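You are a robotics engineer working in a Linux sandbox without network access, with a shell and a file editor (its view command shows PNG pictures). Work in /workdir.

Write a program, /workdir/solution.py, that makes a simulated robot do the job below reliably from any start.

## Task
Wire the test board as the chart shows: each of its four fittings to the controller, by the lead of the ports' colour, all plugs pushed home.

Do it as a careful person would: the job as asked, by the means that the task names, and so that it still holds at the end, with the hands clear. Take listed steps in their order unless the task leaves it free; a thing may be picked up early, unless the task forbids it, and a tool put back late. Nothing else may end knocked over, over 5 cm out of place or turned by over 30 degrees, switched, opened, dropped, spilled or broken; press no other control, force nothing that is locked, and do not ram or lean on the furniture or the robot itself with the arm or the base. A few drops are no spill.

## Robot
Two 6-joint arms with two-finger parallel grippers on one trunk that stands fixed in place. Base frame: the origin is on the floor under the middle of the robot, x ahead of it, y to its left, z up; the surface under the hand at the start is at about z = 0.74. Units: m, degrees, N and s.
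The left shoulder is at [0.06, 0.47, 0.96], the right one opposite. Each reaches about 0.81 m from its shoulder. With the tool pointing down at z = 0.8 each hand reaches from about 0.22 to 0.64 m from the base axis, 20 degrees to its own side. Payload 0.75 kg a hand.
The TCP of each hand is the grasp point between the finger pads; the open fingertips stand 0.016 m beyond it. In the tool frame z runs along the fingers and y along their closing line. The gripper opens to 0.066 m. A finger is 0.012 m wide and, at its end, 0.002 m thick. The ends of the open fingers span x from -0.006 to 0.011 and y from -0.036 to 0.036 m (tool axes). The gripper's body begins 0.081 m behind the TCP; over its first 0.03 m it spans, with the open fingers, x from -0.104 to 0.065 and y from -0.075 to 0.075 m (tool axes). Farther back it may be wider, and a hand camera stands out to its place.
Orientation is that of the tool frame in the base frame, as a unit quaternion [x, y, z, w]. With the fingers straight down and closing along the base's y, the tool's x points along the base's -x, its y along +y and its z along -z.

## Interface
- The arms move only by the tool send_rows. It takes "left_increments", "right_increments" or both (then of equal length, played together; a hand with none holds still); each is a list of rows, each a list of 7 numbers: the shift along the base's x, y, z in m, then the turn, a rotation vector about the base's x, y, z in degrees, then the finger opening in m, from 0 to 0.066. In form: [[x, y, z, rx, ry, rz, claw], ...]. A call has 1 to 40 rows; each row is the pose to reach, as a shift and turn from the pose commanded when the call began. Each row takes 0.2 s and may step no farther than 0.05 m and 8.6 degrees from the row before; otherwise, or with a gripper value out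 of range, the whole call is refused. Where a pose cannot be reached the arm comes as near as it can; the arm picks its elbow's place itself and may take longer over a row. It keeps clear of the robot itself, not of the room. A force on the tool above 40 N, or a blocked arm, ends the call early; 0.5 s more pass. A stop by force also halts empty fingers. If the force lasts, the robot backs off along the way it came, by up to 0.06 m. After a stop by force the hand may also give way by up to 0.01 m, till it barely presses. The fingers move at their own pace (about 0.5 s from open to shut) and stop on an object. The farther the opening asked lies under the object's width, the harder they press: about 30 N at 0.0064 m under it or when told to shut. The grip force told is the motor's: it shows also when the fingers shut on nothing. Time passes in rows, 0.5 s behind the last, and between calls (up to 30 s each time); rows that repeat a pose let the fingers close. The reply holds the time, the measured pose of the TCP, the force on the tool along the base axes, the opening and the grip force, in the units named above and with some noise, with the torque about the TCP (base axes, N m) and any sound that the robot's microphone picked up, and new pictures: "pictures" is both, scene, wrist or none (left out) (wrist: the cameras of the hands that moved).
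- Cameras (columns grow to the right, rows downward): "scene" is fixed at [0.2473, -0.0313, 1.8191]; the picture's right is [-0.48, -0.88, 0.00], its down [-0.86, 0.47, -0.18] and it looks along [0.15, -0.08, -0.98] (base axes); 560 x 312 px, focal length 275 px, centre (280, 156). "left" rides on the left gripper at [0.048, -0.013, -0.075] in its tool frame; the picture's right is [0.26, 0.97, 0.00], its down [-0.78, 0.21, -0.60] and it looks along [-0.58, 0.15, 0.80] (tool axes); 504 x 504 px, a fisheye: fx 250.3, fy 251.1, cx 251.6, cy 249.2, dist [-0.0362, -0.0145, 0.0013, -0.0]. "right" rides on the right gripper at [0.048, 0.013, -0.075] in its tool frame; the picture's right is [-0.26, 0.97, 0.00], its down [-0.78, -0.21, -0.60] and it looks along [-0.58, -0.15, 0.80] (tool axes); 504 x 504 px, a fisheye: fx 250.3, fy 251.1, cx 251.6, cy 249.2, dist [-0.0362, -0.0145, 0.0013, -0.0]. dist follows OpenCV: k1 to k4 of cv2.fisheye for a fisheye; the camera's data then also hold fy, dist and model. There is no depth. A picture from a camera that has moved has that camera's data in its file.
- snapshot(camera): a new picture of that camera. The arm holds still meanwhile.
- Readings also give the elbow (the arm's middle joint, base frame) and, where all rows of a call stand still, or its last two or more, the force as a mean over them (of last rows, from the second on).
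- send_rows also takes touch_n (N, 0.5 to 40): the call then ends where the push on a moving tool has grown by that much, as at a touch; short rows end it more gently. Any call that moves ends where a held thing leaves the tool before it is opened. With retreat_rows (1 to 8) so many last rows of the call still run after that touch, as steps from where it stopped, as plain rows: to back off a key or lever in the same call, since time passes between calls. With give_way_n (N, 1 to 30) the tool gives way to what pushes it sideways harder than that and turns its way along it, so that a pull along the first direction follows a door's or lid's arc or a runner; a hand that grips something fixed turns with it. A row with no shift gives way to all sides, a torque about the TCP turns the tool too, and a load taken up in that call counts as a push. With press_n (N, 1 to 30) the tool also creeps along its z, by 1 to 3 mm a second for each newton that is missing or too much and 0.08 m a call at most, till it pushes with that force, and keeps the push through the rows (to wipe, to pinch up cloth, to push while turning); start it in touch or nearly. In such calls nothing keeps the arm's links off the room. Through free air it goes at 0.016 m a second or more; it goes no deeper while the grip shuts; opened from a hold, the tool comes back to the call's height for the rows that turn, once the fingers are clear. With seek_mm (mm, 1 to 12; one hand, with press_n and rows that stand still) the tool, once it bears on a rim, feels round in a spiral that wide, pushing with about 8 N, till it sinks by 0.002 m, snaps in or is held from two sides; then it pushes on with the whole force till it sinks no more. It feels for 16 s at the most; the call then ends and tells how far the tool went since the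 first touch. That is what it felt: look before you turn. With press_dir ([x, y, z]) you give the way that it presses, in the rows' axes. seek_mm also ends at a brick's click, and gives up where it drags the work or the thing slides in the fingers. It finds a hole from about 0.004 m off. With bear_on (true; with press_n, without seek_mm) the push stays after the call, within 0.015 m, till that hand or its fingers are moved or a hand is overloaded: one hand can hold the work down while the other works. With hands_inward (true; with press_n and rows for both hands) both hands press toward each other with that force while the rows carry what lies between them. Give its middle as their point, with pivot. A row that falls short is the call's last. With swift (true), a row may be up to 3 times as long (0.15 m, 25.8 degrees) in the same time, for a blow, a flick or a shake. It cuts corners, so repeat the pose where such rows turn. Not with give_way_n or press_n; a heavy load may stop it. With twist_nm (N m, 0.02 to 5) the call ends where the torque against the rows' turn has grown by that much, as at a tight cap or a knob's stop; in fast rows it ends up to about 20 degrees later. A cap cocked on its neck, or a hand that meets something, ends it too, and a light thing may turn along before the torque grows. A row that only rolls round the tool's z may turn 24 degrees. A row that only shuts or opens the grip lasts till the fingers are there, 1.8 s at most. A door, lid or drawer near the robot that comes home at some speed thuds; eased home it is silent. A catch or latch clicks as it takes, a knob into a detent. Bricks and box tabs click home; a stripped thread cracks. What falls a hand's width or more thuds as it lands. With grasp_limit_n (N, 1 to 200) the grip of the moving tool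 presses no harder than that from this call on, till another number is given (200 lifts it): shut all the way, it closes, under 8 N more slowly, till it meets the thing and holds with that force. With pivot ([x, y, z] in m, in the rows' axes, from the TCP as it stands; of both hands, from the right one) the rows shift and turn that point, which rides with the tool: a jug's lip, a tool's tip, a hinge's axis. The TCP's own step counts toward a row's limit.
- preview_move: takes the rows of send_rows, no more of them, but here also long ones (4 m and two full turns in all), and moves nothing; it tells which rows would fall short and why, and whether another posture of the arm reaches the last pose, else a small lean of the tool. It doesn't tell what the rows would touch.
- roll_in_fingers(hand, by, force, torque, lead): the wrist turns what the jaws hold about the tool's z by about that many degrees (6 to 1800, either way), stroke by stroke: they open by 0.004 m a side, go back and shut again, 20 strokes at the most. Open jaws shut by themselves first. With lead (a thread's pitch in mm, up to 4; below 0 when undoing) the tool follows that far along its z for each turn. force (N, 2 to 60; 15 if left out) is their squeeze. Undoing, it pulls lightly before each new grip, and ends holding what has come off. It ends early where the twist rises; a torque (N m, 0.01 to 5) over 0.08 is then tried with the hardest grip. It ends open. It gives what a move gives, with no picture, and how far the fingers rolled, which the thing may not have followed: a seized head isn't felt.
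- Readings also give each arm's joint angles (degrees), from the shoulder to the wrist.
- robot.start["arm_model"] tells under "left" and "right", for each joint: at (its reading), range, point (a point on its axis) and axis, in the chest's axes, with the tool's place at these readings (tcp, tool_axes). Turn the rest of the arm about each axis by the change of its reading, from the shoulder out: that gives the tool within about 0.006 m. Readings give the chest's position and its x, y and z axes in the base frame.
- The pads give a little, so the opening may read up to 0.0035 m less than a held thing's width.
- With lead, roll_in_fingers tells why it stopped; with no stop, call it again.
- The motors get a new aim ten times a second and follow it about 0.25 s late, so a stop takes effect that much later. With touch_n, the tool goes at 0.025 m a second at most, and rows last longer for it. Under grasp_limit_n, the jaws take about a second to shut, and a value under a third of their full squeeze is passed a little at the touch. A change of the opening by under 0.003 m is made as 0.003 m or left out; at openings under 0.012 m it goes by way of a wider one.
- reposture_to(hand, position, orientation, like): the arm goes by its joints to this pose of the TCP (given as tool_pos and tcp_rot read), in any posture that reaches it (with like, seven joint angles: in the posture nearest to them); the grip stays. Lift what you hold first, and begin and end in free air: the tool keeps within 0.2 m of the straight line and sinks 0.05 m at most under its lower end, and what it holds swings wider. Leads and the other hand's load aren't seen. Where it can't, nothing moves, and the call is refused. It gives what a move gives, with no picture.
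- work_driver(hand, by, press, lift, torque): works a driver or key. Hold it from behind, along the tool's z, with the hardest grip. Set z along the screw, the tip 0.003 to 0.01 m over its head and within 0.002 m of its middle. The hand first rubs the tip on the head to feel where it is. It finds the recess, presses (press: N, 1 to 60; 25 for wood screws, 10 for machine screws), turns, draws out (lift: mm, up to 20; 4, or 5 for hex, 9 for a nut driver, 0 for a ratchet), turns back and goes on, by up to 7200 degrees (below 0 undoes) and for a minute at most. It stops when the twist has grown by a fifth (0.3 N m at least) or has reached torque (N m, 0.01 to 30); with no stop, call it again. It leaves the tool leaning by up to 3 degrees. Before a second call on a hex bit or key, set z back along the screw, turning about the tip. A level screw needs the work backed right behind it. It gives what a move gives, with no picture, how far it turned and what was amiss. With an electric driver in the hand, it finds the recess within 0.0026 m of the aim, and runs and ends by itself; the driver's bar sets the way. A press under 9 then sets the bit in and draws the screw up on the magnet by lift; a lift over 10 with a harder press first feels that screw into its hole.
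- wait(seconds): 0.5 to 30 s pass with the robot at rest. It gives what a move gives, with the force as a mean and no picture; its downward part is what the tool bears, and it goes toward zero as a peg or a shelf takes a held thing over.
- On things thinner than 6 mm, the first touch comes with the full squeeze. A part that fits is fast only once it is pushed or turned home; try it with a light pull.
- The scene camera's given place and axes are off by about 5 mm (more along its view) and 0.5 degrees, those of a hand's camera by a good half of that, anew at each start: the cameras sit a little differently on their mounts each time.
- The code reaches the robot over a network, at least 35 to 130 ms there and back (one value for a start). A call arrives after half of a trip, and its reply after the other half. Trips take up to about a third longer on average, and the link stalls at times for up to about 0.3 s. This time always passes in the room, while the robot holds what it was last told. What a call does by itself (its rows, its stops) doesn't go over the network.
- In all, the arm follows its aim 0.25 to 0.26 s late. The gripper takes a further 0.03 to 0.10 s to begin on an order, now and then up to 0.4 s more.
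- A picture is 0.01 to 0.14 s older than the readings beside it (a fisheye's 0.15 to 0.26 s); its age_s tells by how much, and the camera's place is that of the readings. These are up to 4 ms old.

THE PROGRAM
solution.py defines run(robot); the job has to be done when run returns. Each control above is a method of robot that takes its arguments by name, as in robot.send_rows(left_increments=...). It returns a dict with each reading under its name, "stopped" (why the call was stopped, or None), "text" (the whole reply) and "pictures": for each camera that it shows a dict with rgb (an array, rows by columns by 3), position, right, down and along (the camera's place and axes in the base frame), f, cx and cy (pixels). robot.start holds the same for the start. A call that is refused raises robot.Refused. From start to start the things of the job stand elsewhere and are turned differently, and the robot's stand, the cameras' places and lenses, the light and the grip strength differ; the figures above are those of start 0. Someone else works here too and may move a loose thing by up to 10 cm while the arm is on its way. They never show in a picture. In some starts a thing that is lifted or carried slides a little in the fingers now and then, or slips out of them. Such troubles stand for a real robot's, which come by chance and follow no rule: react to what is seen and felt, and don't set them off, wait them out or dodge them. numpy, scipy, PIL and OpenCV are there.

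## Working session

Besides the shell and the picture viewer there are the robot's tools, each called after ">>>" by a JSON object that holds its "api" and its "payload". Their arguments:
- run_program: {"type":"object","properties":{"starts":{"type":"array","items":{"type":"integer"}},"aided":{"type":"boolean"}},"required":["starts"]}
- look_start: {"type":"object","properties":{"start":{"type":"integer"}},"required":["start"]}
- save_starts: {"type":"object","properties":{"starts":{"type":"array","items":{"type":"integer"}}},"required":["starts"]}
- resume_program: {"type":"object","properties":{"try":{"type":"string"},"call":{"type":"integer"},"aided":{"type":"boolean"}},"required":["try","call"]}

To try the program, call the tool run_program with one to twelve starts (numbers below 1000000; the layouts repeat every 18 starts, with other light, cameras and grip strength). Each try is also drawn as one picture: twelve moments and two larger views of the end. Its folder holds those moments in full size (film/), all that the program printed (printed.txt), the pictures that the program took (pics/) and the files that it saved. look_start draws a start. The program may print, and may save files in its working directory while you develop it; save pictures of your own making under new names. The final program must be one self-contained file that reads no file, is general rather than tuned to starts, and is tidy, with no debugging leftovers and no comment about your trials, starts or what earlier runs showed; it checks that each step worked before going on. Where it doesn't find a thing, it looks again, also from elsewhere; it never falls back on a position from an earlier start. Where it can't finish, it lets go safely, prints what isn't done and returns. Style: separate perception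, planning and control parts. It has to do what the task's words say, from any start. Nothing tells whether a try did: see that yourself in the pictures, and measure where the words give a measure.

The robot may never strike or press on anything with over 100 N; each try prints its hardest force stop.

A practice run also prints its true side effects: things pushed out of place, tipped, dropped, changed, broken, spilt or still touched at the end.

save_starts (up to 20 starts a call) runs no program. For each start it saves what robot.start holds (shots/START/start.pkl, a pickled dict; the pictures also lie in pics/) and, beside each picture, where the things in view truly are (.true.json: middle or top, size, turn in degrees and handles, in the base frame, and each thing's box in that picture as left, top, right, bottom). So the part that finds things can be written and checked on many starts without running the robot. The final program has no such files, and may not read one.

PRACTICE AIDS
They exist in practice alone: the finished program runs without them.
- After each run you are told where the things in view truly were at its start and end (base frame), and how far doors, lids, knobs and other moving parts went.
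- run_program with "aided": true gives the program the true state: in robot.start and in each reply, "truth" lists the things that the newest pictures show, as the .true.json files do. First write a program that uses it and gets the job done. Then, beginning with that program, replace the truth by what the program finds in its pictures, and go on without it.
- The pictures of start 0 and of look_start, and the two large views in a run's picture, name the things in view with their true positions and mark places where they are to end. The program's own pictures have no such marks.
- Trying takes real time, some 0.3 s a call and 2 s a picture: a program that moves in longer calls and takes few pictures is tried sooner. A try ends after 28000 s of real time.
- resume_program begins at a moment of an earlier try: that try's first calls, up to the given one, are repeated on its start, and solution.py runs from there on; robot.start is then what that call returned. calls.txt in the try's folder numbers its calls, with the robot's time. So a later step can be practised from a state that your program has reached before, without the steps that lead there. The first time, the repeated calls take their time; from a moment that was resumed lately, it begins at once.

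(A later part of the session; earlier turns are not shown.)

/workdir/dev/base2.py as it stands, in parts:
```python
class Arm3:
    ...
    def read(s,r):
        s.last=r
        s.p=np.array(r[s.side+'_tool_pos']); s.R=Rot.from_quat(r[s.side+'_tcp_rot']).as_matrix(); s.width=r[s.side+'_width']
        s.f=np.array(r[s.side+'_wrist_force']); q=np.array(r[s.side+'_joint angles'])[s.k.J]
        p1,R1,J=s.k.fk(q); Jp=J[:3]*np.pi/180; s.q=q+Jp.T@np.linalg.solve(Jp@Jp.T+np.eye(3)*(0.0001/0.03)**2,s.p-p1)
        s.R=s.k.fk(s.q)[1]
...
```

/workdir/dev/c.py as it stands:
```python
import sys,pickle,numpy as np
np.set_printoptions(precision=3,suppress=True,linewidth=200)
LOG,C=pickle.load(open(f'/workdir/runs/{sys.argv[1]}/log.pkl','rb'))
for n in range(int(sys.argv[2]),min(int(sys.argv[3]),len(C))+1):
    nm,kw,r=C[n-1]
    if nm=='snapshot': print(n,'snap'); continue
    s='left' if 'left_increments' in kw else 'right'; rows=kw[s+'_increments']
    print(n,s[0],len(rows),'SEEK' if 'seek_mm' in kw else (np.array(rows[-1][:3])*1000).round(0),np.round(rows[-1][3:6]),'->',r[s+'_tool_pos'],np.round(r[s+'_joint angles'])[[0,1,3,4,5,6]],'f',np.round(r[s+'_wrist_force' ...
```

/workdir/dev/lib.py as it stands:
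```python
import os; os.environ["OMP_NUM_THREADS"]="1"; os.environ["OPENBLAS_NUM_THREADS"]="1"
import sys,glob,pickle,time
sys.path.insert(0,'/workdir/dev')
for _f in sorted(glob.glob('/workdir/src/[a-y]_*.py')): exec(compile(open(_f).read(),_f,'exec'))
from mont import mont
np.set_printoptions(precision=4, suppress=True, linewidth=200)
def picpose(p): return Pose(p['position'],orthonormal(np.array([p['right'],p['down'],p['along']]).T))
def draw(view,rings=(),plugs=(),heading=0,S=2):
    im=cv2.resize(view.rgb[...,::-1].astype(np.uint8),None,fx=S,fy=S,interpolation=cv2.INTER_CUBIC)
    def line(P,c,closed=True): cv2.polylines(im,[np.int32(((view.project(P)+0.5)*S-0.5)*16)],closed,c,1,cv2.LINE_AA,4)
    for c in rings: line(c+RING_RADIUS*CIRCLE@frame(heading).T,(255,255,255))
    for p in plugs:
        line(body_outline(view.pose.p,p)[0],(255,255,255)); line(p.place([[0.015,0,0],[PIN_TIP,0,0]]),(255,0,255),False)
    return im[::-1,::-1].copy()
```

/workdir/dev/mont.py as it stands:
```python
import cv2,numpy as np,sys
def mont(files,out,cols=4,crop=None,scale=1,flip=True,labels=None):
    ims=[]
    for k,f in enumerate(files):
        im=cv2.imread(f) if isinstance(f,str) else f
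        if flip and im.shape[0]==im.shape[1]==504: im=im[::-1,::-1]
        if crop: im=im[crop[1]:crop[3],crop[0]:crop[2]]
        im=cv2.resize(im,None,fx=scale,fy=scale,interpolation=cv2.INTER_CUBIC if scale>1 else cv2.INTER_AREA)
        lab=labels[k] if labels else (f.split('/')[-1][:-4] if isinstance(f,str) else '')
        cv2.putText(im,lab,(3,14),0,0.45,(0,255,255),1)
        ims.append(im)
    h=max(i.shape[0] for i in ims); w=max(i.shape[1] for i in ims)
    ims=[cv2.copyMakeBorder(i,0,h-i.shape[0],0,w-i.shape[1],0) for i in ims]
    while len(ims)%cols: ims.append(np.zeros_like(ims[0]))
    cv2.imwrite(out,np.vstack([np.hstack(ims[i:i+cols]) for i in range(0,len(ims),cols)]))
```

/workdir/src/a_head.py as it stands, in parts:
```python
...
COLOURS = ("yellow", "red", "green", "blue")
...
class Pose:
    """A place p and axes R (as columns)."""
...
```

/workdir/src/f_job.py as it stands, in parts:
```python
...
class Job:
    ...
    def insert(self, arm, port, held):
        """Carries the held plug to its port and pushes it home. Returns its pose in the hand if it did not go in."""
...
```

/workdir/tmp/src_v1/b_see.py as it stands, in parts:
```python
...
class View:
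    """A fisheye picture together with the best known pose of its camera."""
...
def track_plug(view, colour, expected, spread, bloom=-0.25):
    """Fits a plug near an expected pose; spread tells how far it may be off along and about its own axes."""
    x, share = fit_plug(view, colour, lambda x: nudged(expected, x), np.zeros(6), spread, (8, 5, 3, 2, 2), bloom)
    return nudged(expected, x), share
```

>>> {"api": "run_program", "payload": {"starts": [0,2,4,7], "aided": true}}

```text
start 0: the program ran to its end; ended at 605 s after 466 calls; force stops 0; side effects: none; picture: runs/016_start0/film.png
truly, at the start (base frame, m): red lead middle [0.363, 0.045, 0.743]; red plug middle [0.473, 0.09, 0.747], turned -82.0 degrees; red plug middle [0.481, 0.03, 0.747], turned -82.0 degrees; yellow lead middle [0.379, 0.177, 0.743]; yellow plug middle [0.497, 0.188, 0.747], turned -99.0 degrees; yellow plug middle [0.488, 0.128, 0.747], turned -99.0 degrees; blue lead middle [0.349, -0.213, 0.743]; blue plug middle [0.451, -0.273, 0.747], turned -106.0 degrees; blue plug middle [0.468, -0.216, 0.747], turned -106.0 degrees; green lead middle [0.324, -0.087, 0.743]; green plug middle [0.417, -0.161, 0.747], turned -114.0 degrees; green plug middle [0.441, -0.107, 0.747], turned -114.0 degrees
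truly, at the end (base frame, m): red lead middle [0.442, 0.122, 0.763]; red plug middle [0.529, 0.26, 0.779], turned -90.0 degrees; red plug middle [0.529, -0.015, 0.778], turned -91.0 degrees; yellow lead middle [0.418, 0.093, 0.758]; yellow plug middle [0.529, 0.15, 0.778], turned -90.0 degrees; yellow plug middle [0.529, 0.035, 0.778], turned -90.0 degrees; blue lead middle [0.418, -0.176, 0.759]; blue plug middle [0.529, -0.23, 0.779], turned -90.0 degrees; blue plug middle [0.527, -0.115, 0.778], turned -90.0 degrees; green lead middle [0.442, -0.203, 0.764]; green plug middle [0.529, -0.34, 0.778], turned -90.0 degrees; green plug middle [0.529, -0.065, 0.779], turned -89.0 degrees; brown box lid flap middle [0.425, 0.533, 0.741], turned to 0.0 degrees (shut 90.0, open 0.0); brown box right lid wing middle [0.314, 0.631, 0.741], turned to 0.0 degrees (shut 90.0, open 0.0); brown box lid middle [0.425, 0.634, 0.741], turned to 0.0 degrees (shut 90.0, open 0.0); brown box right back ear middle [0.304, 0.741, 0.741], turned to 0.0 degrees (shut 90.0, open 0.0)
truly, parts that move: brown box lid flap turns from 90 (shut) to 0 (open) degrees: 0 at the start, 0 to 0 on the way, 0 at the end; brown box right lid wing turns from 90 (shut) to 0 (open) degrees: 0 at the start, 0 to 0 on the way, 0 at the end; brown box lid turns from 90 (shut) to 0 (open) degrees: 0 at the start, 0 to 0 on the way, 0 at the end; brown box left lid wing turns from 90 (shut) to 0 (open) degrees: 0 at the start, 0 to 0 on the way, 0 at the end; brown box right back ear turns from 90 (shut) to 0 (open) degrees: 0 at the start, 0 to 0 on the way, 0 at the end
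setback: the green plug is no longer where it was
setback: the left hand does not reach [ 0.474 -0.01   0.87 ]
setback: the left hand does not reach [ 0.474 -0.01   0.87 ]
setback: the left hand does not reach [ 0.474 -0.01   0.87 ]
setback: the left hand does not reach [ 0.474 -0.01   0.87 ]
setback: the left hand does not reach [ 0.474 -0.01   0.87 ]
setback: the left hand does not reach [ 0.474 -0.01   0.87 ]
setback: the left hand does not reach [ 0.474 -0.01   0.87 ]
setback: the left hand does not reach [ 0.474 -0.01   0.87 ]
setback: the left hand does not reach [ 0.474 -0.01   0.87 ]
setback: the left hand does not reach [ 0.474 -0.01   0.87 ]
setback: the left hand does not reach [ 0.474 -0.01   0.87 ]
setback: the left hand does not reach [ 0.474 -0.01   0.87 ]
not plugged: []

start 2: the program ran to its end; ended at 371 s after 260 calls; force stops 0; side effects: none; picture: runs/016_start2/film.png
truly, at the start (base frame, m): red lead middle [0.334, 0.115, 0.743]; red plug middle [0.449, 0.086, 0.747], turned -119.0 degrees; red plug middle [0.421, 0.033, 0.747], turned -119.0 degrees; yellow lead middle [0.389, 0.281, 0.743]; yellow plug middle [0.502, 0.243, 0.747], turned -123.0 degrees; yellow plug middle [0.469, 0.193, 0.747], turned -123.0 degrees; blue lead middle [0.395, -0.283, 0.743]; blue plug middle [0.511, -0.307, 0.747], turned -87.0 degrees; blue plug middle [0.508, -0.248, 0.747], turned -87.0 degrees; green lead middle [0.381, -0.07, 0.743]; green plug middle [0.499, -0.086, 0.747], turned -83.0 degrees; green plug middle [0.492, -0.027, 0.747], turned -83.0 degrees
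truly, at the end (base frame, m): red lead middle [0.441, 0.122, 0.765]; red plug middle [0.529, 0.26, 0.779], turned -90.0 degrees; red plug middle [0.529, -0.015, 0.779], turned -90.0 degrees; yellow lead middle [0.418, 0.093, 0.76]; yellow plug middle [0.529, 0.15, 0.779], turned -90.0 degrees; yellow plug middle [0.529, 0.035, 0.779], turned -91.0 degrees; blue lead middle [0.418, -0.172, 0.76]; blue plug middle [0.529, -0.23, 0.779], turned -90.0 degrees; blue plug middle [0.529, -0.115, 0.779], turned -90.0 degrees; green lead middle [0.403, -0.071, 0.751]; green plug middle [0.5, -0.087, 0.747], turned -79.0 degrees; green plug middle [0.529, -0.065, 0.779], turned -90.0 degrees; brown box lid flap middle [0.425, 0.533, 0.741], turned to 0.0 degrees (shut 90.0, open 0.0); brown box right lid wing middle [0.314, 0.631, 0.741], turned to 0.0 degrees (shut 90.0, open 0.0); brown box lid middle [0.425, 0.634, 0.741], turned to 0.0 degrees (shut 90.0, open 0.0); brown box right back ear middle [0.304, 0.741, 0.741], turned to 0.0 degrees (shut 90.0, open 0.0)
truly, parts that move: brown box lid flap turns from 90 (shut) to 0 (open) degrees: 0 at the start, 0 to 0 on the way, 0 at the end; brown box right lid wing turns from 90 (shut) to 0 (open) degrees: 0 at the start, 0 to 0 on the way, 0 at the end; brown box lid turns from 90 (shut) to 0 (open) degrees: 0 at the start, 0 to 0 on the way, 0 at the end; brown box left lid wing turns from 90 (shut) to 0 (open) degrees: 0 at the start, 0 to 0 on the way, 0 at the end; brown box right back ear turns from 90 (shut) to 0 (open) degrees: 0 at the start, 0 to 0 on the way, 0 at the end
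setback: no loose plug is within reach
setback: no loose plug is within reach
setback: no loose plug is within reach
setback: no loose plug is within reach
setback: no loose plug is within reach
setback: no loose plug is within reach
setback: no loose plug is within reach
setback: no loose plug is within reach
setback: no loose plug is within reach
setback: no loose plug is within reach
setback: no loose plug is within reach
setback: no loose plug is within reach
setback: no loose plug is within reach
setback: no loose plug is within reach
setback: no loose plug is within reach
setback: no loose plug is within reach
setback: no loose plug is within reach
not plugged: ['green']

start 4: the program ran to its end; ended at 495 s after 345 calls; force stops 0; side effects: none; picture: runs/016_start4/film.png
truly, at the start (base frame, m): red lead middle [0.344, 0.084, 0.743]; red plug middle [0.433, 0.161, 0.747], turned -64.0 degrees; red plug middle [0.46, 0.107, 0.747], turned -64.0 degrees; yellow lead middle [0.283, 0.256, 0.743]; yellow plug middle [0.401, 0.273, 0.747], turned -96.0 degrees; yellow plug middle [0.394, 0.213, 0.747], turned -96.0 degrees; blue lead middle [0.319, -0.255, 0.743]; blue plug middle [0.431, -0.215, 0.747], turned -56.0 degrees; blue plug middle [0.397, -0.165, 0.747], turned -56.0 degrees; green lead middle [0.343, -0.062, 0.743]; green plug middle [0.454, -0.021, 0.747], turned -55.0 degrees; green plug middle [0.419, 0.028, 0.747], turned -55.0 degrees
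truly, at the end (base frame, m): red lead middle [0.392, 0.172, 0.764]; red plug middle [0.479, 0.31, 0.779], turned -90.0 degrees; red plug middle [0.479, 0.035, 0.779], turned -90.0 degrees; yellow lead middle [0.368, 0.143, 0.758]; yellow plug middle [0.479, 0.2, 0.778], turned -90.0 degrees; yellow plug middle [0.479, 0.085, 0.778], turned -90.0 degrees; blue lead middle [0.367, -0.125, 0.758]; blue plug middle [0.479, -0.18, 0.779], turned -90.0 degrees; blue plug middle [0.476, -0.065, 0.778], turned -90.0 degrees; green lead middle [0.394, -0.15, 0.763]; green plug middle [0.478, -0.29, 0.779], turned -90.0 degrees; green plug middle [0.479, -0.014, 0.781], turned -90.0 degrees; brown box lid flap middle [0.375, 0.583, 0.741], turned to 0.0 degrees (shut 90.0, open 0.0); brown box lid middle [0.375, 0.684, 0.741], turned to 0.0 degrees (shut 90.0, open 0.0); brown box left lid wing middle [0.486, 0.681, 0.741], turned to 0.0 degrees (shut 90.0, open 0.0)
truly, parts that move: brown box lid flap turns from 90 (shut) to 0 (open) degrees: 0 at the start, 0 to 0 on the way, 0 at the end; brown box lid turns from 90 (shut) to 0 (open) degrees: 0 at the start, 0 to 0 on the way, 0 at the end; brown box right lid wing turns from 90 (shut) to 0 (open) degrees: 0 at the start, 0 to 0 on the way, 0 at the end; brown box left lid wing turns from 90 (shut) to 0 (open) degrees: 0 at the start, 0 to 0 on the way, 0 at the end
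setback: the green plug slipped out of the fingers
not plugged: []

start 7: the program ran to its end; ended at 637 s after 479 calls; force stops 0; side effects: none; picture: runs/016_start7/film.png
truly, at the start (base frame, m): red lead middle [0.289, 0.185, 0.743]; red plug middle [0.406, 0.204, 0.747], turned -95.0 degrees; red plug middle [0.4, 0.144, 0.747], turned -95.0 degrees; yellow lead middle [0.32, 0.422, 0.743]; yellow plug middle [0.438, 0.41, 0.747], turned -111.0 degrees; yellow plug middle [0.417, 0.354, 0.747], turned -111.0 degrees; blue lead middle [0.302, -0.129, 0.743]; blue plug middle [0.399, -0.198, 0.747], turned -111.0 degrees; blue plug middle [0.421, -0.142, 0.747], turned -111.0 degrees; green lead middle [0.302, 0.028, 0.743]; green plug middle [0.409, -0.023, 0.747], turned -101.0 degrees; green plug middle [0.421, 0.036, 0.747], turned -101.0 degrees; wiring chart middle [0.72, 0.17, 0.873], turned -94.0 degrees
truly, at the end (base frame, m): red lead middle [0.39, 0.273, 0.772]; red plug middle [0.479, 0.41, 0.778], turned -89.0 degrees; red plug middle [0.479, 0.135, 0.778], turned -90.0 degrees; yellow lead middle [0.389, 0.239, 0.761]; yellow plug middle [0.479, 0.3, 0.778], turned -89.0 degrees; yellow plug middle [0.479, 0.185, 0.779], turned -90.0 degrees; blue lead middle [0.439, -0.108, 0.773]; blue plug middle [0.446, -0.102, 0.754], turned -116.0 degrees; blue plug middle [0.479, 0.033, 0.779], turned -84.0 degrees; green lead middle [0.394, -0.051, 0.759]; green plug middle [0.479, -0.19, 0.779], turned -91.0 degrees; green plug middle [0.479, 0.085, 0.779], turned -90.0 degrees; brown box lid flap middle [0.375, 0.683, 0.741], turned to 0.0 degrees (shut 90.0, open 0.0); brown box lid middle [0.375, 0.785, 0.741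], turned to 0.0 degrees (shut 90.0, open 0.0)
truly, parts that move: brown box lid flap turns from 90 (shut) to 0 (open) degrees: 0 at the start, 0 to 0 on the way, 0 at the end; brown box right lid wing turns from 90 (shut) to 0 (open) degrees: 0 at the start, 0 to 0 on the way, 0 at the end; brown box lid turns from 90 (shut) to 0 (open) degrees: 0 at the start, 0 to 0 on the way, 0 at the end; brown box left lid wing turns from 90 (shut) to 0 (open) degrees: 0 at the start, 0 to 0 on the way, 0 at the end
setback: the right hand was stopped: stopped in row 6 (right hand): the held thing left the tool; the commanded pose is now the measured one
setback: the right hand does not reach [0.428 0.038 0.87 ]
setback: the right hand does not reach [0.428 0.038 0.87 ]
setback: the right hand does not reach [0.428 0.038 0.87 ]
setback: the right hand does not reach [0.428 0.038 0.87 ]
setback: the right hand does not reach [0.428 0.038 0.87 ]
setback: the right hand does not reach [0.428 0.038 0.87 ]
setback: the right hand does not reach [0.428 0.038 0.87 ]
setback: the right hand does not reach [0.428 0.038 0.87 ]
setback: the right hand does not reach [0.428 0.038 0.87 ]
setback: the right hand does not reach [0.428 0.038 0.87 ]
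setback: the right hand does not reach [0.428 0.038 0.87 ]
setback: the right hand does not reach [0.428 0.038 0.87 ]
setback: the right hand does not reach [0.428 0.038 0.87 ]
setback: the right hand does not reach [0.428 0.038 0.87 ]
not plugged: []
```

```bash
cd /workdir; sed -i '/print("setback:", setback)/d' src/f_job.py; cat > dev/s.py <<'E'
import sys,glob,pickle,re,numpy as np
np.set_printoptions(precision=1,suppress=True,linewidth=200)
for d in sorted(glob.glob(f'/workdir/runs/{sys.argv[1]}*'),key=lambda d:int(d.split('start')[1])):
    LOG,C=pickle.load(open(d+'/log.pkl','rb')); out=[]; last=None
    for e in LOG:
        t,a=e['tag'],e['a']
        if t=='PLAN': s='\n  %d %s%d,%d,%d>%d %s%d c%.0f o%.0f%s'%(e['n'],a[0][0],a[1][0]*1000,a[1][1]*1000,a[2],a[4][1]*1000,a[5][0],a[6],a[9],a[11],'' if a[12] else ' RELAY')
        elif t=='push': s='%s%d'%('+' if 'snap' in a[1] else 'X%s'%a[0],a[2])
        elif t=='check': s='ck%s%.1f%s'%(a[0][0],a[1],'BARE' if a[3] else '')
        elif t=='SEARCH': s='S'
        elif t.isupper(): s='%s@%d(%s)'%(t,e['n'],' '.join(str(np.round(x,3).tolist() if isinstance(x,(np.ndarray,float)) else x) for x in a)[:70])
        else: continue
        k=re.sub(r'@\d+','',s)
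        if k not in out[-12:] or t in('push','PLAN','check'): out.append(k); print(s,end=' ') if len(out)>1 else print(d.split('/')[-1],len(C),s,end=' ')
    print('\n  ',re.sub(r'\n',' / ',open(d+'/printed.txt').read())[-60:])
E
python3 dev/s.py 016
```

```text
016_start0 466 
  22 g442,-102,-25>-59 r25 c0 o9 X[ 7.6  2.3 -2.8]27 X[ 6.7  1.9 -2.7]27 X[ 9.1  0.3 -3.9]27 LAY@97([0.465, -0.06, 0.747] 0.533 0.045) 
  104 b470,-211,-17>-108 r25 c0 o8 +15 ckb0.8 
  135 b451,-268,-16>-225 r25 c0 o8 MOVED@138(blue) 
  138 b453,-266,-34>-225 r25 c0 o8 +15 ckb0.9 
  174 r481,36,8>-9 l30 c4 o8 +12 ckr0.7 
  209 y488,139,-10>41 l25 c1 o8 +12 cky0.8 
  242 y497,192,17>156 l25 c0 o5 +15 cky0.8 
  274 r472,96,12>265 l25 c0 o6 +15 ckr0.8 
  308 g420,-159,-40>-337 r20 c0 o8 +15 ckg0.8 
  344 g460,-65,-10>-60 r25 c0 o2 MOVED@347(green) 
  347 g471,-99,48>-60 r25 c1 o5 SETBACK@356(the green plug is no longer where it was) 
  356 g471,-100,47>-60 r25 c1 o5 +15 ckg0.9 ckr0.8 cky0.8 cky0.9 SETBACK@399(the left hand does not reach [ 0.474 -0.01   0.87 ]) ckr0.8 cky0.8 cky0.8 ckr0.8 cky0.8 cky0.9 ckr0.8 cky0.8 cky0.9 ckr0.8 cky0.8 cky0.9 SETBACK@423(the left hand does not reach [ 0.474 -0.01   0.87 ]) ckr0.8 cky0.8 cky0.9 ckr0.8 cky0.8 cky0.9 ckr0.8 cky0.8 cky0.9 ckr0.8 cky0.8 cky0.9 SETBACK@447(the left hand does not reach [ 0.474 -0.01   0.87 ]) ckr0.8 cky0.8 cky0.9 ckr0.8 cky0.8 cky0.9 ckr0.8 cky0.8 cky0.9 
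   d does not reach [ 0.474 -0.01   0.87 ] / not plugged: [] / 
016_start2 260 
  22 b501,-259,0>-127 r25 c2 o10 +12 ckb0.9 
  55 b504,-313,-28>-241 r25 c0 o10 +15 ckb0.8 
  92 g489,-37,6>-76 r30 c0 o10 +12 ckg0.8 
  126 r420,23,-29>-27 l30 c4 o10 +12 ckr0.8 
  159 y470,183,-34>25 l20 c4 o9 +15 cky0.9 
  193 y502,225,34>141 l25 c0 o9 +15 cky0.9 
  225 r460,81,25>251 l25 c0 o9 +15 ckr0.8 SETBACK@259(no loose plug is within reach) 
   k: no loose plug is within reach / not plugged: ['green'] / 
016_start4 345 
  22 b409,-166,35>-65 r20 c2 o10 +15 ckb0.8 
  55 b446,-211,-20>-178 r25 c0 o9 +15 ckb0.8 
  87 g430,30,35>-13 r30 c1 o9 +18 ckg0.9 
  122 r472,110,27>37 l25 c0 o10 +15 ckr0.9 
  157 y404,215,-6>87 l20 c1 o10 +15 cky0.9 
  191 y416,271,38>202 l25 c0 o9 +15 cky0.8 
  225 g467,-20,38>-288 r25 c0 o9 HEARD@235(pop) SETBACK@239(the green plug slipped out of the fingers) cky0.8 cky0.9 ckr0.9 ckg0.8 ckb1.0 ckb0.9 
  253 r445,164,27>312 l25 c0 o7 +15 ckr0.9 
  290 g455,-89,-18>-288 r25 c0 o5 +15 ckg0.8 ckr0.9 cky0.8 cky0.9 ckr0.9 ckg0.8 ckb0.8 ckb0.9 ckg0.8 
   e green plug slipped out of the fingers / not plugged: [] / 
016_start7 479 
  22 y439,416,-19>307 l15 c6 o6 +15 cky0.9 
  54 b412,-192,-20>-73 r25 c0 o6 +15 ckb0.8 
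  89 g428,41,-10>88 l25 c0 o6 +15 ckg0.8 
  122 r407,207,-5>413 l20 c2 o5 +18 ckr0.8 
  156 b435,-138,-62>38 r25 c3 o3 SETBACK@169(the right hand was stopped: stopped in row 6 (right hand): the held th) 
  169 y469,361,40>189 l25 c0 o3 +15 cky0.9 
  202 r402,147,-5>138 l25 c0 o4 MOVED@205(red) 
  205 r387,174,-51>139 l15 c3 o7 +18 ckr0.9 
  241 b452,-136,-55>39 r30 c3 o3 +12 ckb0.9 
  274 g419,-23,-42>-186 r20 c2 o1 HEARD@289(pop) +15 ckg0.9 ckr0.8 cky0.8 cky0.9 ckr0.9 ckg0.9 SETBACK@322(the right hand does not reach [0.428 0.038 0.87 ]) ckr0.8 cky0.8 cky0.9 ckr0.8 ckg0.9 ckr0.8 cky0.8 cky0.9 ckr0.8 ckg0.9 ckr0.8 cky0.8 cky0.8 ckr0.9 ckg0.9 SETBACK@358(the right hand does not reach [0.428 0.038 0.87 ]) ckr0.8 cky0.8 cky0.9 ckr0.9 ckg0.9 ckr0.8 cky0.8 cky0.8 ckr0.9 ckg0.9 ckr0.8 cky0.8 cky0.9 ckr0.8 ckg0.9 SETBACK@394(the right hand does not reach [0.428 0.038 0.87 ]) ckr0.8 cky0.8 cky0.9 ckr0.9 ckg0.9 ckr0.8 cky0.8 cky0.9 ckr0.9 ckg0.9 ckr0.8 cky0.9 cky0.9 ckr0.9 ckg0.9 SETBACK@430(the right hand does not reach [0.428 0.038 0.87 ]) ckr0.8 cky0.8 cky0.9 ckr0.8 ckg0.9 ckr0.8 cky0.8 cky0.9 ckr0.9 ckg0.9 ckr0.8 cky0.8 cky0.9 ckr0.9 ckg0.9 SETBACK@466(the right hand does not reach [0.428 0.038 0.87 ]) ckr0.8 cky0.8 cky0.8 ckr0.9 ckg0.9 
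   hand does not reach [0.428 0.038 0.87 ] / not plugged: [] / 
```

```bash
cd /workdir; ls runs/016_start4 runs/016_start4/film; python3 - <<'E'
import pickle,numpy as np
for st,col in ((0,'blue'),(4,'blue'),(7,'blue')):
    LOG,C=pickle.load(open(f'runs/016_start{st}/log.pkl','rb')); last=None
    for e in LOG:
        if e.get('truth'):
            T=[(t['centre'],t['yaw']+90,t['tilt']) for t in e['truth'] if t['name']==col+' plug' and t['centre'][2]>0.77 and t['centre'][0]>(0.52 if st==0 else 0.47)]
            if T and T!=last and e['tag'] not in('before',): print(st,e['n'],e['tag'],e['colour'],T); last=T
E
```

```text
runs/016_start4:
calls.txt
film
film.png
log.pkl
notes.txt
pics
printed.txt
solution.py

runs/016_start4/film:
00_0s.png
01_22s.png
02_57s.png
03_81s.png
04_104s.png
05_129s.png
06_170s.png
07_215s.png
08_266s.png
09_334s.png
10_421s.png
11_495s.png
0 130 push blue [([0.529, -0.115, 0.779], 0.0, 91)]
0 169 push blue [([0.529, -0.23, 0.779], 0.0, 91), ([0.529, -0.115, 0.779], 0.0, 91)]
0 315 pick green [([0.529, -0.23, 0.779], 0.0, 91)]
0 320 inhand green [([0.529, -0.115, 0.779], 0.0, 91)]
0 324 inhand green [([0.529, -0.23, 0.779], 0.0, 91)]
0 356 pick green [([0.529, -0.23, 0.779], 0.0, 91), ([0.528, -0.114, 0.774], -1.0, 104)]
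0 365 pick green [([0.529, -0.23, 0.779], 0.0, 91)]
0 367 pick green [([0.528, -0.114, 0.774], -1.0, 104)]
0 370 inhand green [([0.529, -0.23, 0.779], 0.0, 91), ([0.527, -0.115, 0.778], 0.0, 93)]
0 373 inhand green [([0.529, -0.23, 0.779], 0.0, 91)]
4 50 push blue [([0.479, -0.065, 0.779], 0.0, 91)]
4 82 push blue [([0.479, -0.18, 0.779], 0.0, 90), ([0.479, -0.065, 0.779], 0.0, 91)]
4 233 pick green [([0.479, -0.18, 0.779], 0.0, 90), ([0.479, -0.065, 0.778], 0.0, 92)]
4 261 pick red [([0.479, -0.18, 0.779], 0.0, 90), ([0.479, -0.065, 0.778], 0.0, 91)]
4 298 pick green [([0.479, -0.18, 0.779], 0.0, 90), ([0.479, -0.065, 0.778], 0.0, 92)]
4 300 pick green [([0.479, -0.18, 0.779], 0.0, 90), ([0.478, -0.065, 0.772], 0.0, 108)]
4 303 inhand green [([0.479, -0.18, 0.779], 0.0, 90), ([0.476, -0.065, 0.778], 0.0, 94)]
4 306 inhand green [([0.479, -0.18, 0.779], 0.0, 90), ([0.476, -0.065, 0.778], 0.0, 93)]
7 84 push blue [([0.479, -0.08, 0.779], 0.0, 90)]
7 250 pick blue [([0.479, -0.08, 0.778], 0.0, 92)]
7 257 inhand blue [([0.479, -0.08, 0.779], -1.0, 91)]
7 269 push blue [([0.479, -0.08, 0.779], -1.0, 91), ([0.479, 0.035, 0.778], 0.0, 93)]
7 285 inhand green [([0.479, -0.079, 0.779], -2.0, 90), ([0.479, 0.035, 0.78], 1.0, 88)]
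```

View /workdir/runs/016_start4/film.png

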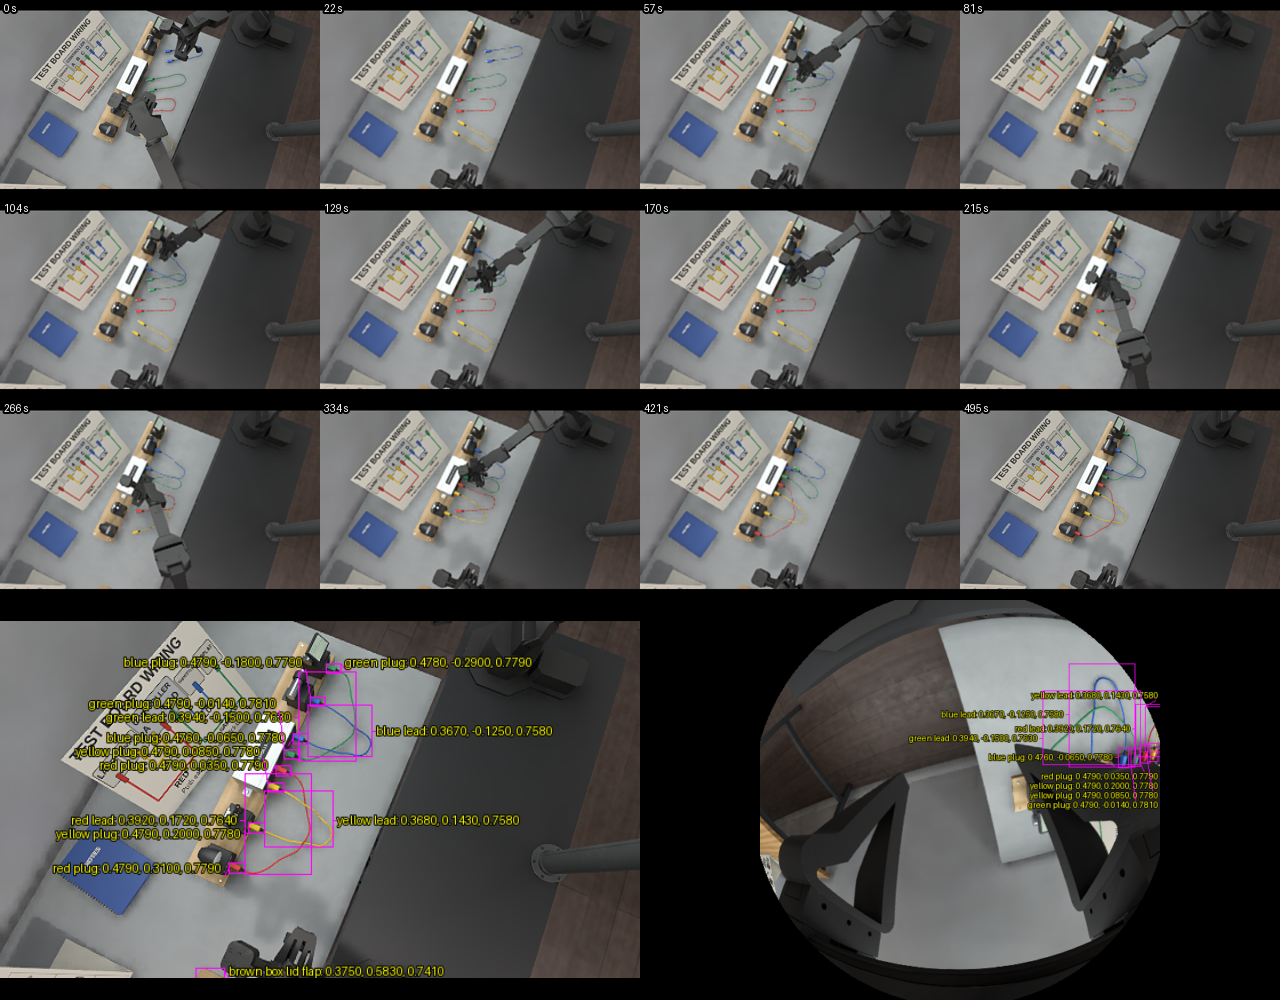

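```bash
cd /workdir; cat > dev/m.py <<'E'
import sys,pickle,glob; sys.path.insert(0,'/workdir/dev')
from mont import mont
# m.py RUN:a-b ...  -> montage of the pictures taken in those calls
F=[];L=[]
for arg in sys.argv[1:]:
    run,rng=arg.split(':'); r,st=run.split('_'); d=f'/workdir/runs/{r}_start{st}'
    LOG,C=pickle.load(open(d+'/log.pkl','rb')); P=[f for f in sorted(glob.glob(d+'/pics/*.png')) if not f.split('/')[-1].startswith('000_')]
    S=[n+1 for n,c in enumerate(C) if c[0]=='snapshot']
    for part in rng.split(','):
        a,b=(part.split('-')*2)[:2]
        for n,f in zip(S,P):
            if int(a)<=n<=int(b): F.append(f); L.append(f's{st} c{n}')
cols=4 if len(F)>6 else 3
mont(F,'/workdir/tmp/a.png',cols=cols,scale=0.75 if cols==4 else 0.9,labels=L,crop=(10,60,494,504)); print(L)
E
python3 dev/m.py 016_4:226-245,291-303 016_7:275-292
```

```text
['s4 c229', 's4 c231', 's4 c233', 's4 c236', 's4 c239', 's4 c242', 's4 c244', 's4 c294', 's4 c298', 's4 c300', 's4 c303', 's7 c277', 's7 c280', 's7 c282', 's7 c285', 's7 c290']
```

View /workdir/tmp/a.png

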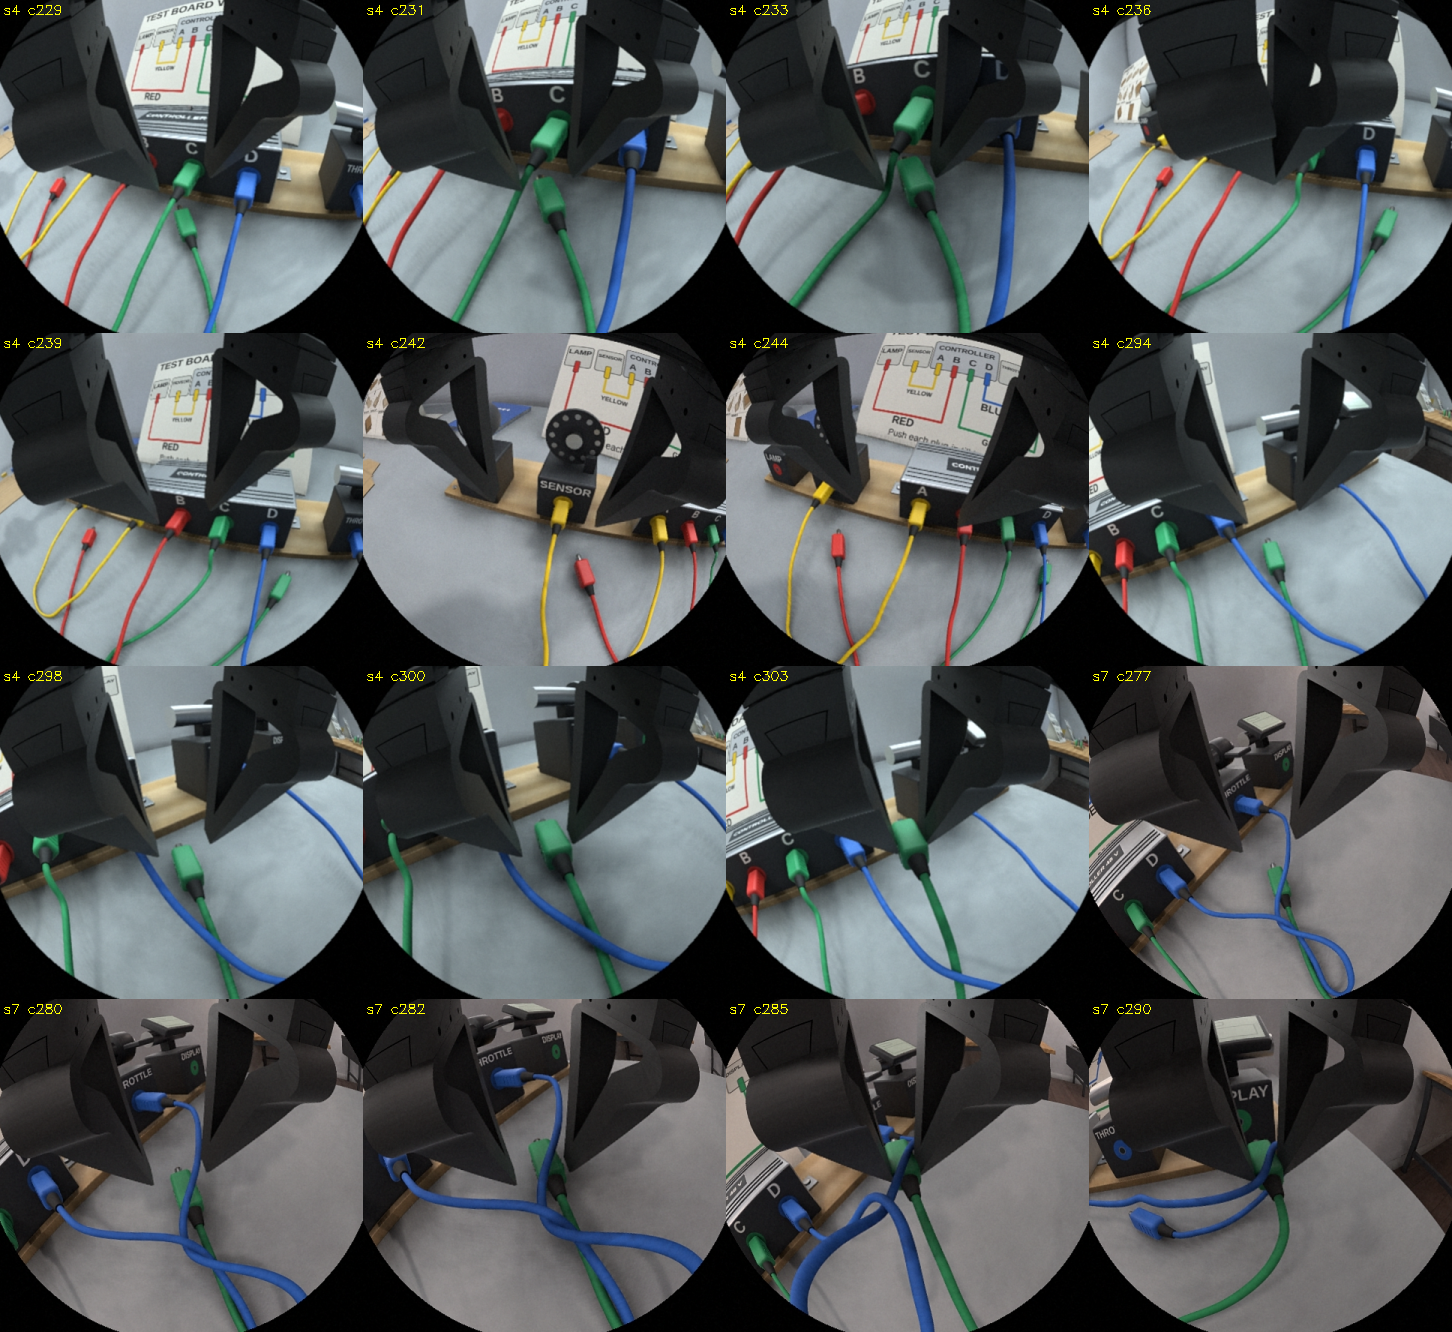

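```bash
cd /workdir; python3 dev/c.py 016_start4 232 238; python3 dev/c.py 016_start7 163 171; sed -n 1,42p runs/016_start0/notes.txt | grep -v near | sed 's/  */ /g' | cut -c1-150; grep -n -e '^1[56]' runs/016_start7/notes.txt | sed 's/  */ /g' | cut -c1-150 | tail -8; python3 dev/m.py 016_0:25-40,56-58 016_7:158-169
```

```text
232 r 6 [ -9.  -0. -30.] [-1.  0.  1.] -> [0.4603, -0.0324, 0.7595] [49. 50. 73. -8. 35. 16.] f [-3. -4. 10.] 0.0278 327.9  
233 snap
234 r 4 [0. 0. 0.] [0. 0. 0.] -> [0.459, -0.0298, 0.7589] [49. 50. 74. -8. 34. 16.] f [-1. -0. 10.] 0.0145 334.3  
235 r 6 [-32.   8.  80.] [ 2. -2.  0.] -> [0.4219, -0.027, 0.815] [ 53.  40.  80. -10.  38.  20.] f [ 7.  8. -4.] 0.0 336.2 pop 
236 snap
237 r 4 [0. 0. 0.] [0. 0. 0.] -> [0.4216, -0.0259, 0.8152] [ 53.  40.  81. -10.  38.  20.] f [ 2.  3. -0.] 0.028 338.8  
238 r 4 [ 3.  5. 54.] [ 1. -0.  0.] -> [0.4217, -0.0261, 0.8649] [53. 36. 78. -8. 45. 19.] f [ 0.  0. -4.] 0.028 340.3  
163 r 6 [  0.   9. -21.] [ 1. -1.  0.] -> [0.4304, -0.1436, 0.7611] [ 50.  52.  69. -23.  73. 118.] f [-6. -8.  2.] 0.0279 227.0  
164 snap
165 r 4 [0. 0. 0.] [-0. -0.  0.] -> [0.4312, -0.1428, 0.7606] [ 50.  52.  69. -23.  73. 118.] f [-1. -0.  3.] 0.0129 228.7  
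166 r 6 [-18.   1.  75.] [ 1. -0.  1.] -> [0.415, -0.141, 0.8261] [ 51.  44.  72. -22.  79. 117.] f [ 0.  0. -0.] 0.0 231.0  stopped in row 6 (right hand): the held 
167 r 4 [0. 0. 0.] [-0.  0. -0.] -> [0.4154, -0.1405, 0.8258] [ 51.  44.  72. -22.  79. 117.] f [1. 1. 0.] 0.0279 232.6  
168 r 4 [ 1.  3. 54.] [ 1. -0.  0.] -> [0.4152, -0.1399, 0.8685] [ 51.  41.  68. -21.  85. 115.] f [-0. -1. -4.] 0.0279 234.0  
169 snap
170 r 14 [-147. -284.   94.] [13. 13. 62.] -> [0.2711, -0.417, 0.9812] [ 13. -30. 133.   1.  70.  10.] f [4. 3. 1.] 0.0279 239.5  
171 l 10 [ 177.  -78. -107.] [  6. -14.  39.] -> [0.4549, 0.344, 0.8653] [ 29.  17. 111. -32.  49.  90.] f [-5.  3.  1.] 0.0279 242.1  
22 PLAN green [ 0.442 -0.102 0.747] -25 to [ 0.545 -0.059 0.779] right 25 0 0 0.4 order 8.9 True 
28 pick 0.025 1.0 true [0.441, -0.107, 0.747] yaw -24.0 tilt 90 est-true [1.1 6.2 0.2]
30 pick 0.0 1.0 true [0.441, -0.107, 0.747] yaw -24.0 tilt 90 est-true [ 1.4 6.3 -0.4]
31 held [ 1.5 -2.5 15.4] [-1.2 0.4 -0.3] 0.013 
33 inhand 0.7231 [ 5. 0.9 -3.9] true [0.435, -0.105, 0.807] yaw -25.0 tilt 102 est-true [ 5.2 3.3 -2.2]
37 inhand 0.697 [ 0.7 -0. -0.2] true [0.483, -0.065, 0.78] yaw 0.0 tilt 102 est-true [ 6.5 4.9 -1. ]
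37 ring 0.6944 [ 0.1 -0.6 -0.1] 
42 before [-2.2 -0.1 -0. ] true [0.512, -0.065, 0.781] yaw 0.0 tilt 102 est-true [ 6.4 5.2 -1.8]
43 step 0 [-0. 0.3 -0.3] 
44 step 0 [ 1.9 0.8 -0.3] 
45 step 0 [3.5 0.5 0.1] 
46 step 0 [ 5.3 0.6 -0.8] 
47 step 0 [ 6.1 1.1 -0.8] 
48 step 3 [ 6.3 1.9 -1.3] 
49 step 6 [ 6.2 2. -1.2] 
50 step 9 [ 6.2 2. -1.2] 
51 step 12 [ 6.3 1.9 -1.3] 
52 step 15 [ 6.3 2.1 -1.4] 
53 step 18 [ 6.3 2. -1.5] 
54 step 21 [ 6.9 2. -2.3] 
55 step 24 [ 7.6 2.3 -2.8] 
55 push [ 7.6 2.3 -2.8] 27 stopped in row 3 (right hand): the arm was blocked; the commanded pose is now the measured one true [0.52, -0.062, 0.778] y
58 inhand 0.697 [-2.2 0.1 0.7] true [0.48, -0.066, 0.778] yaw 0.0 tilt 104 est-true [ 6.4 4.8 -1.4]
58 ring 0.6528 [-0.1 -0.4 -0.2] 
63 before [-3. 0.4 -0.5] true [0.512, -0.064, 0.781] yaw 0.0 tilt 104 est-true [ 5.4 5. -0.4]
64 step 0 [-0.7 -0.6 -0.2] 
65 step 0 [ 1.4 0.2 -0.1] 
66 step 0 [ 4.2 -0.1 -0.7] 
67 step 0 [ 6. 0.5 -0.6] 
68 step 0 [ 6. 0.7 -1.7] 
69 step 3 [ 6.2 1.2 -1.9] 
70 step 6 [ 6.1 1.2 -1.9] 
71 step 9 [ 6.3 1.3 -2. ] 
72 step 12 [ 6.2 1.3 -2. ] 
92:151 push [11.6 0.8 -1.3] snap 18 None true [0.479, 0.41, 0.778] yaw 1.0 tilt 93 est-true [ 0.4 3. -0.4]
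93:156 check red 0.8235 [-1.7 -3.5 7.4] False 
94:156 PLAN blue [ 0.435 -0.138 0.747] -62 to [0.498 0.038 0.779] right 25 0 0 2.6 order 3.0 True 
95:162 pick 0.025 1.0 true [0.431, -0.14, 0.747] yaw -62.0 tilt 90 est-true [5.9 1.8 0.9]
96:164 pick 0.0 1.0 true [0.431, -0.14, 0.747] yaw -62.0 tilt 90 est-true [5.8 1.5 0.9]
97:165 held [-1.7 -0.7 13.3] [-2.7 0.9 -0.6] 0.0129 
98:169 SETBACK the right hand was stopped: stopped in row 6 (right hand): the held thing left t 
99:169 PLAN yellow [0.469 0.361 0.747] 40 to [0.496 0.189 0.779] left 25 0 0 0.0 order 3.2 True 
['s0 c25', 's0 c28', 's0 c30', 's0 c33', 's0 c37', 's0 c58', 's7 c160', 's7 c162', 's7 c164', 's7 c169']
```

View /workdir/tmp/a.png

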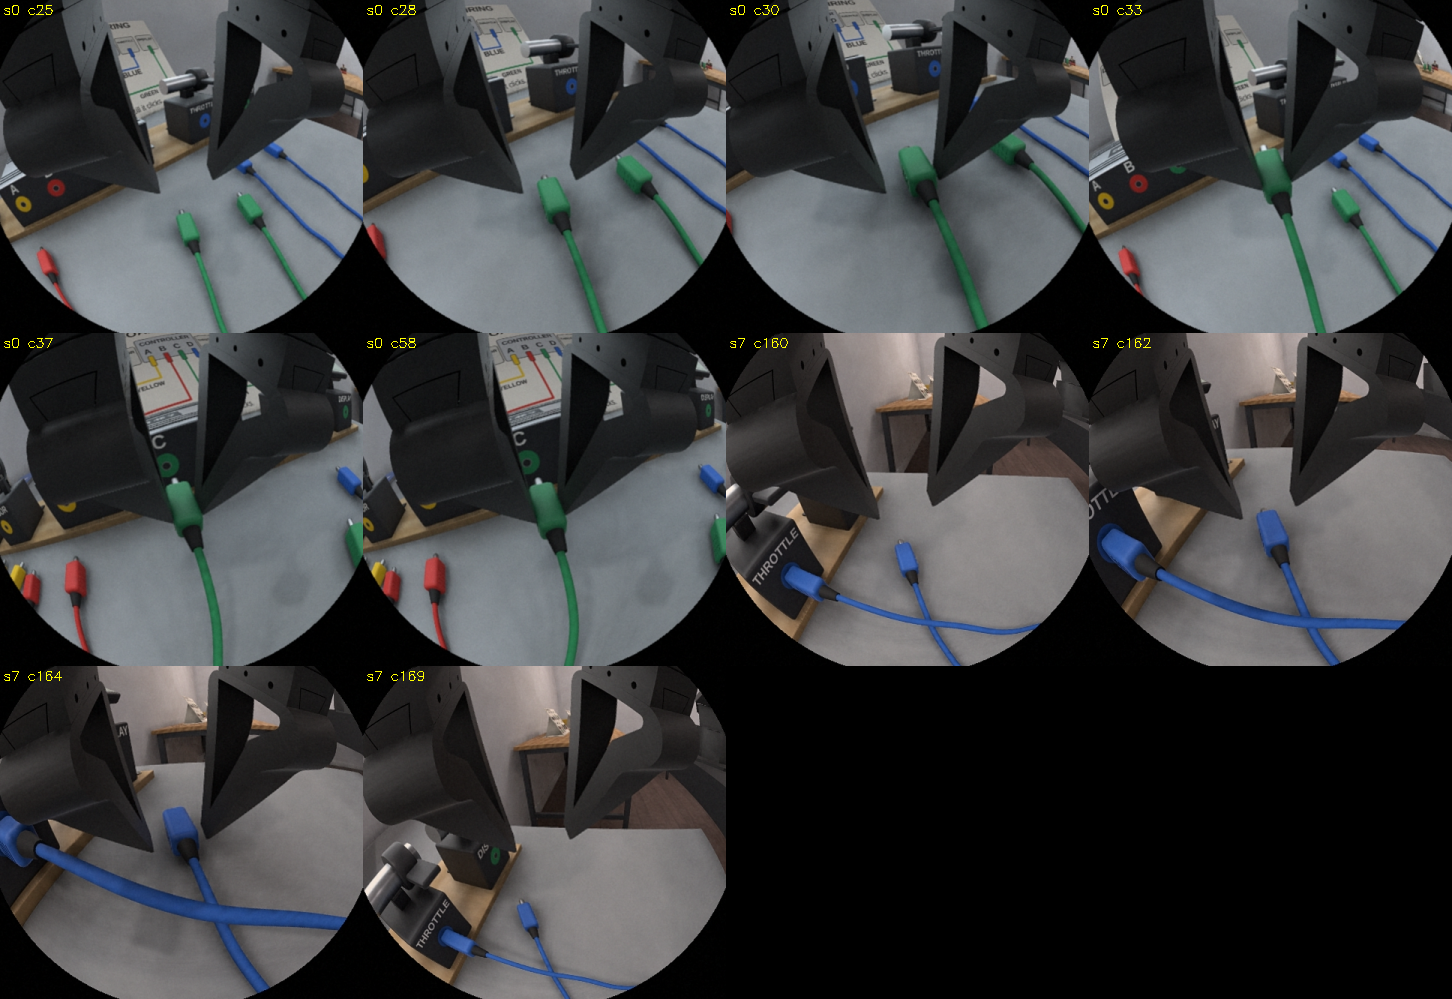

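```bash
cd /workdir; cat > dev/w2.py <<'E'
from lib import *
def records(pat,tag='inhand'):
    R=[]
    for d in sorted(sum([glob.glob(f'runs/{p}*') for p in pat.split(',')],[])):
        LOG,C=pickle.load(open(d+'/log.pkl','rb'))
        for k,e in enumerate(LOG):
            if e['tag']==tag and 'pic' in e and e.get('truth'):
                T=[t for t in e['truth'] if t['name']==e['colour']+' plug']
                if not T: continue
                t=min(T,key=lambda t:np.linalg.norm(e['plug'][0]-t['centre']))
                if np.linalg.norm(e['plug'][0]-t['centre'])>0.03: continue
                R.append(dict(run=d.split('/')[-1],n=e['n'],colour=e['colour'],pic=e['pic'],cam=Pose(*e['cam']),prior=Pose(*e['prior']),plug=Pose(*e['plug']),tool=Pose(*e['tool']),t=t,side=e['side'],atport=k+1<len(LOG) and LOG[k+1]['tag']=='ring'))
    return R
def pitch_of(p): return np.degrees(np.arcsin(p.R[2,0]))
if __name__=='__main__':
    R=records('012,016'); pickle.dump([{k:(v if not isinstance(v,Pose) else (v.p,v.R)) for k,v in r.items()} for r in R],open('tmp/inhand.pkl','wb'))
    E=[]
    for r in R:
        v=View(r['pic'],r['cam']); p,s=track_plug(v,r['colour'],r['prior'],[.003,.0015,.003,.05,8,.05],0.0)
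        E.append((r['atport'],COLOURS.index(r['colour']),r['t']['tilt']-90,pitch_of(p)-(r['t']['tilt']-90),s))
        if abs(E[-1][3])>4 or abs(E[-1][2])>4: print(r['run'],r['n'],r['colour'],np.round(E[-1],2))
    E=np.array(E)
    for a in (0,1):
        for c in range(4):
            m=(E[:,0]==a)&(E[:,1]==c); print(a,COLOURS[c],m.sum(),'mean %.1f sd %.1f'%(E[m,3].mean(),E[m,3].std()))
E
python3 dev/w2.py
```

```text
012_start1 41 blue [1.   3.   5.   4.41 0.89]
012_start1 166 green [1.  2.  8.  1.2 1. ]
012_start1 253 green [ 1.    2.   14.    3.84  0.84]
012_start4 121 red [ 1.    1.   10.    0.2   0.91]
012_start8 95 green [  0.     2.   -16.     2.93   0.52]
016_start0 33 green [ 0.    2.   12.    3.83  0.99]
016_start0 37 green [ 1.    2.   12.    4.59  0.97]
016_start0 58 green [ 1.    2.   14.    4.18  0.97]
016_start0 79 green [ 1.    2.   15.    5.52  1.  ]
016_start0 117 blue [1.   3.   1.   4.25 0.91]
016_start0 370 green [0.   2.   1.   4.56 0.92]
016_start2 170 yellow [ 0.    0.   -1.    5.03  0.75]
016_start4 97 green [0.   2.   1.   5.57 0.85]
016_start4 271 red [ 1.    1.   -1.    4.13  0.92]
016_start4 306 green [1.   2.   0.   4.78 0.94]
016_start7 220 red [1.   1.   5.   1.7  0.93]
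0 yellow 8 mean 1.8 sd 1.5
0 red 8 mean 1.8 sd 1.6
0 green 9 mean 2.8 sd 1.7
0 blue 8 mean 2.1 sd 0.8
1 yellow 12 mean 1.0 sd 1.4
1 red 17 mean 1.6 sd 1.3
1 green 20 mean 2.5 sd 1.7
1 blue 13 mean 2.0 sd 1.4
```

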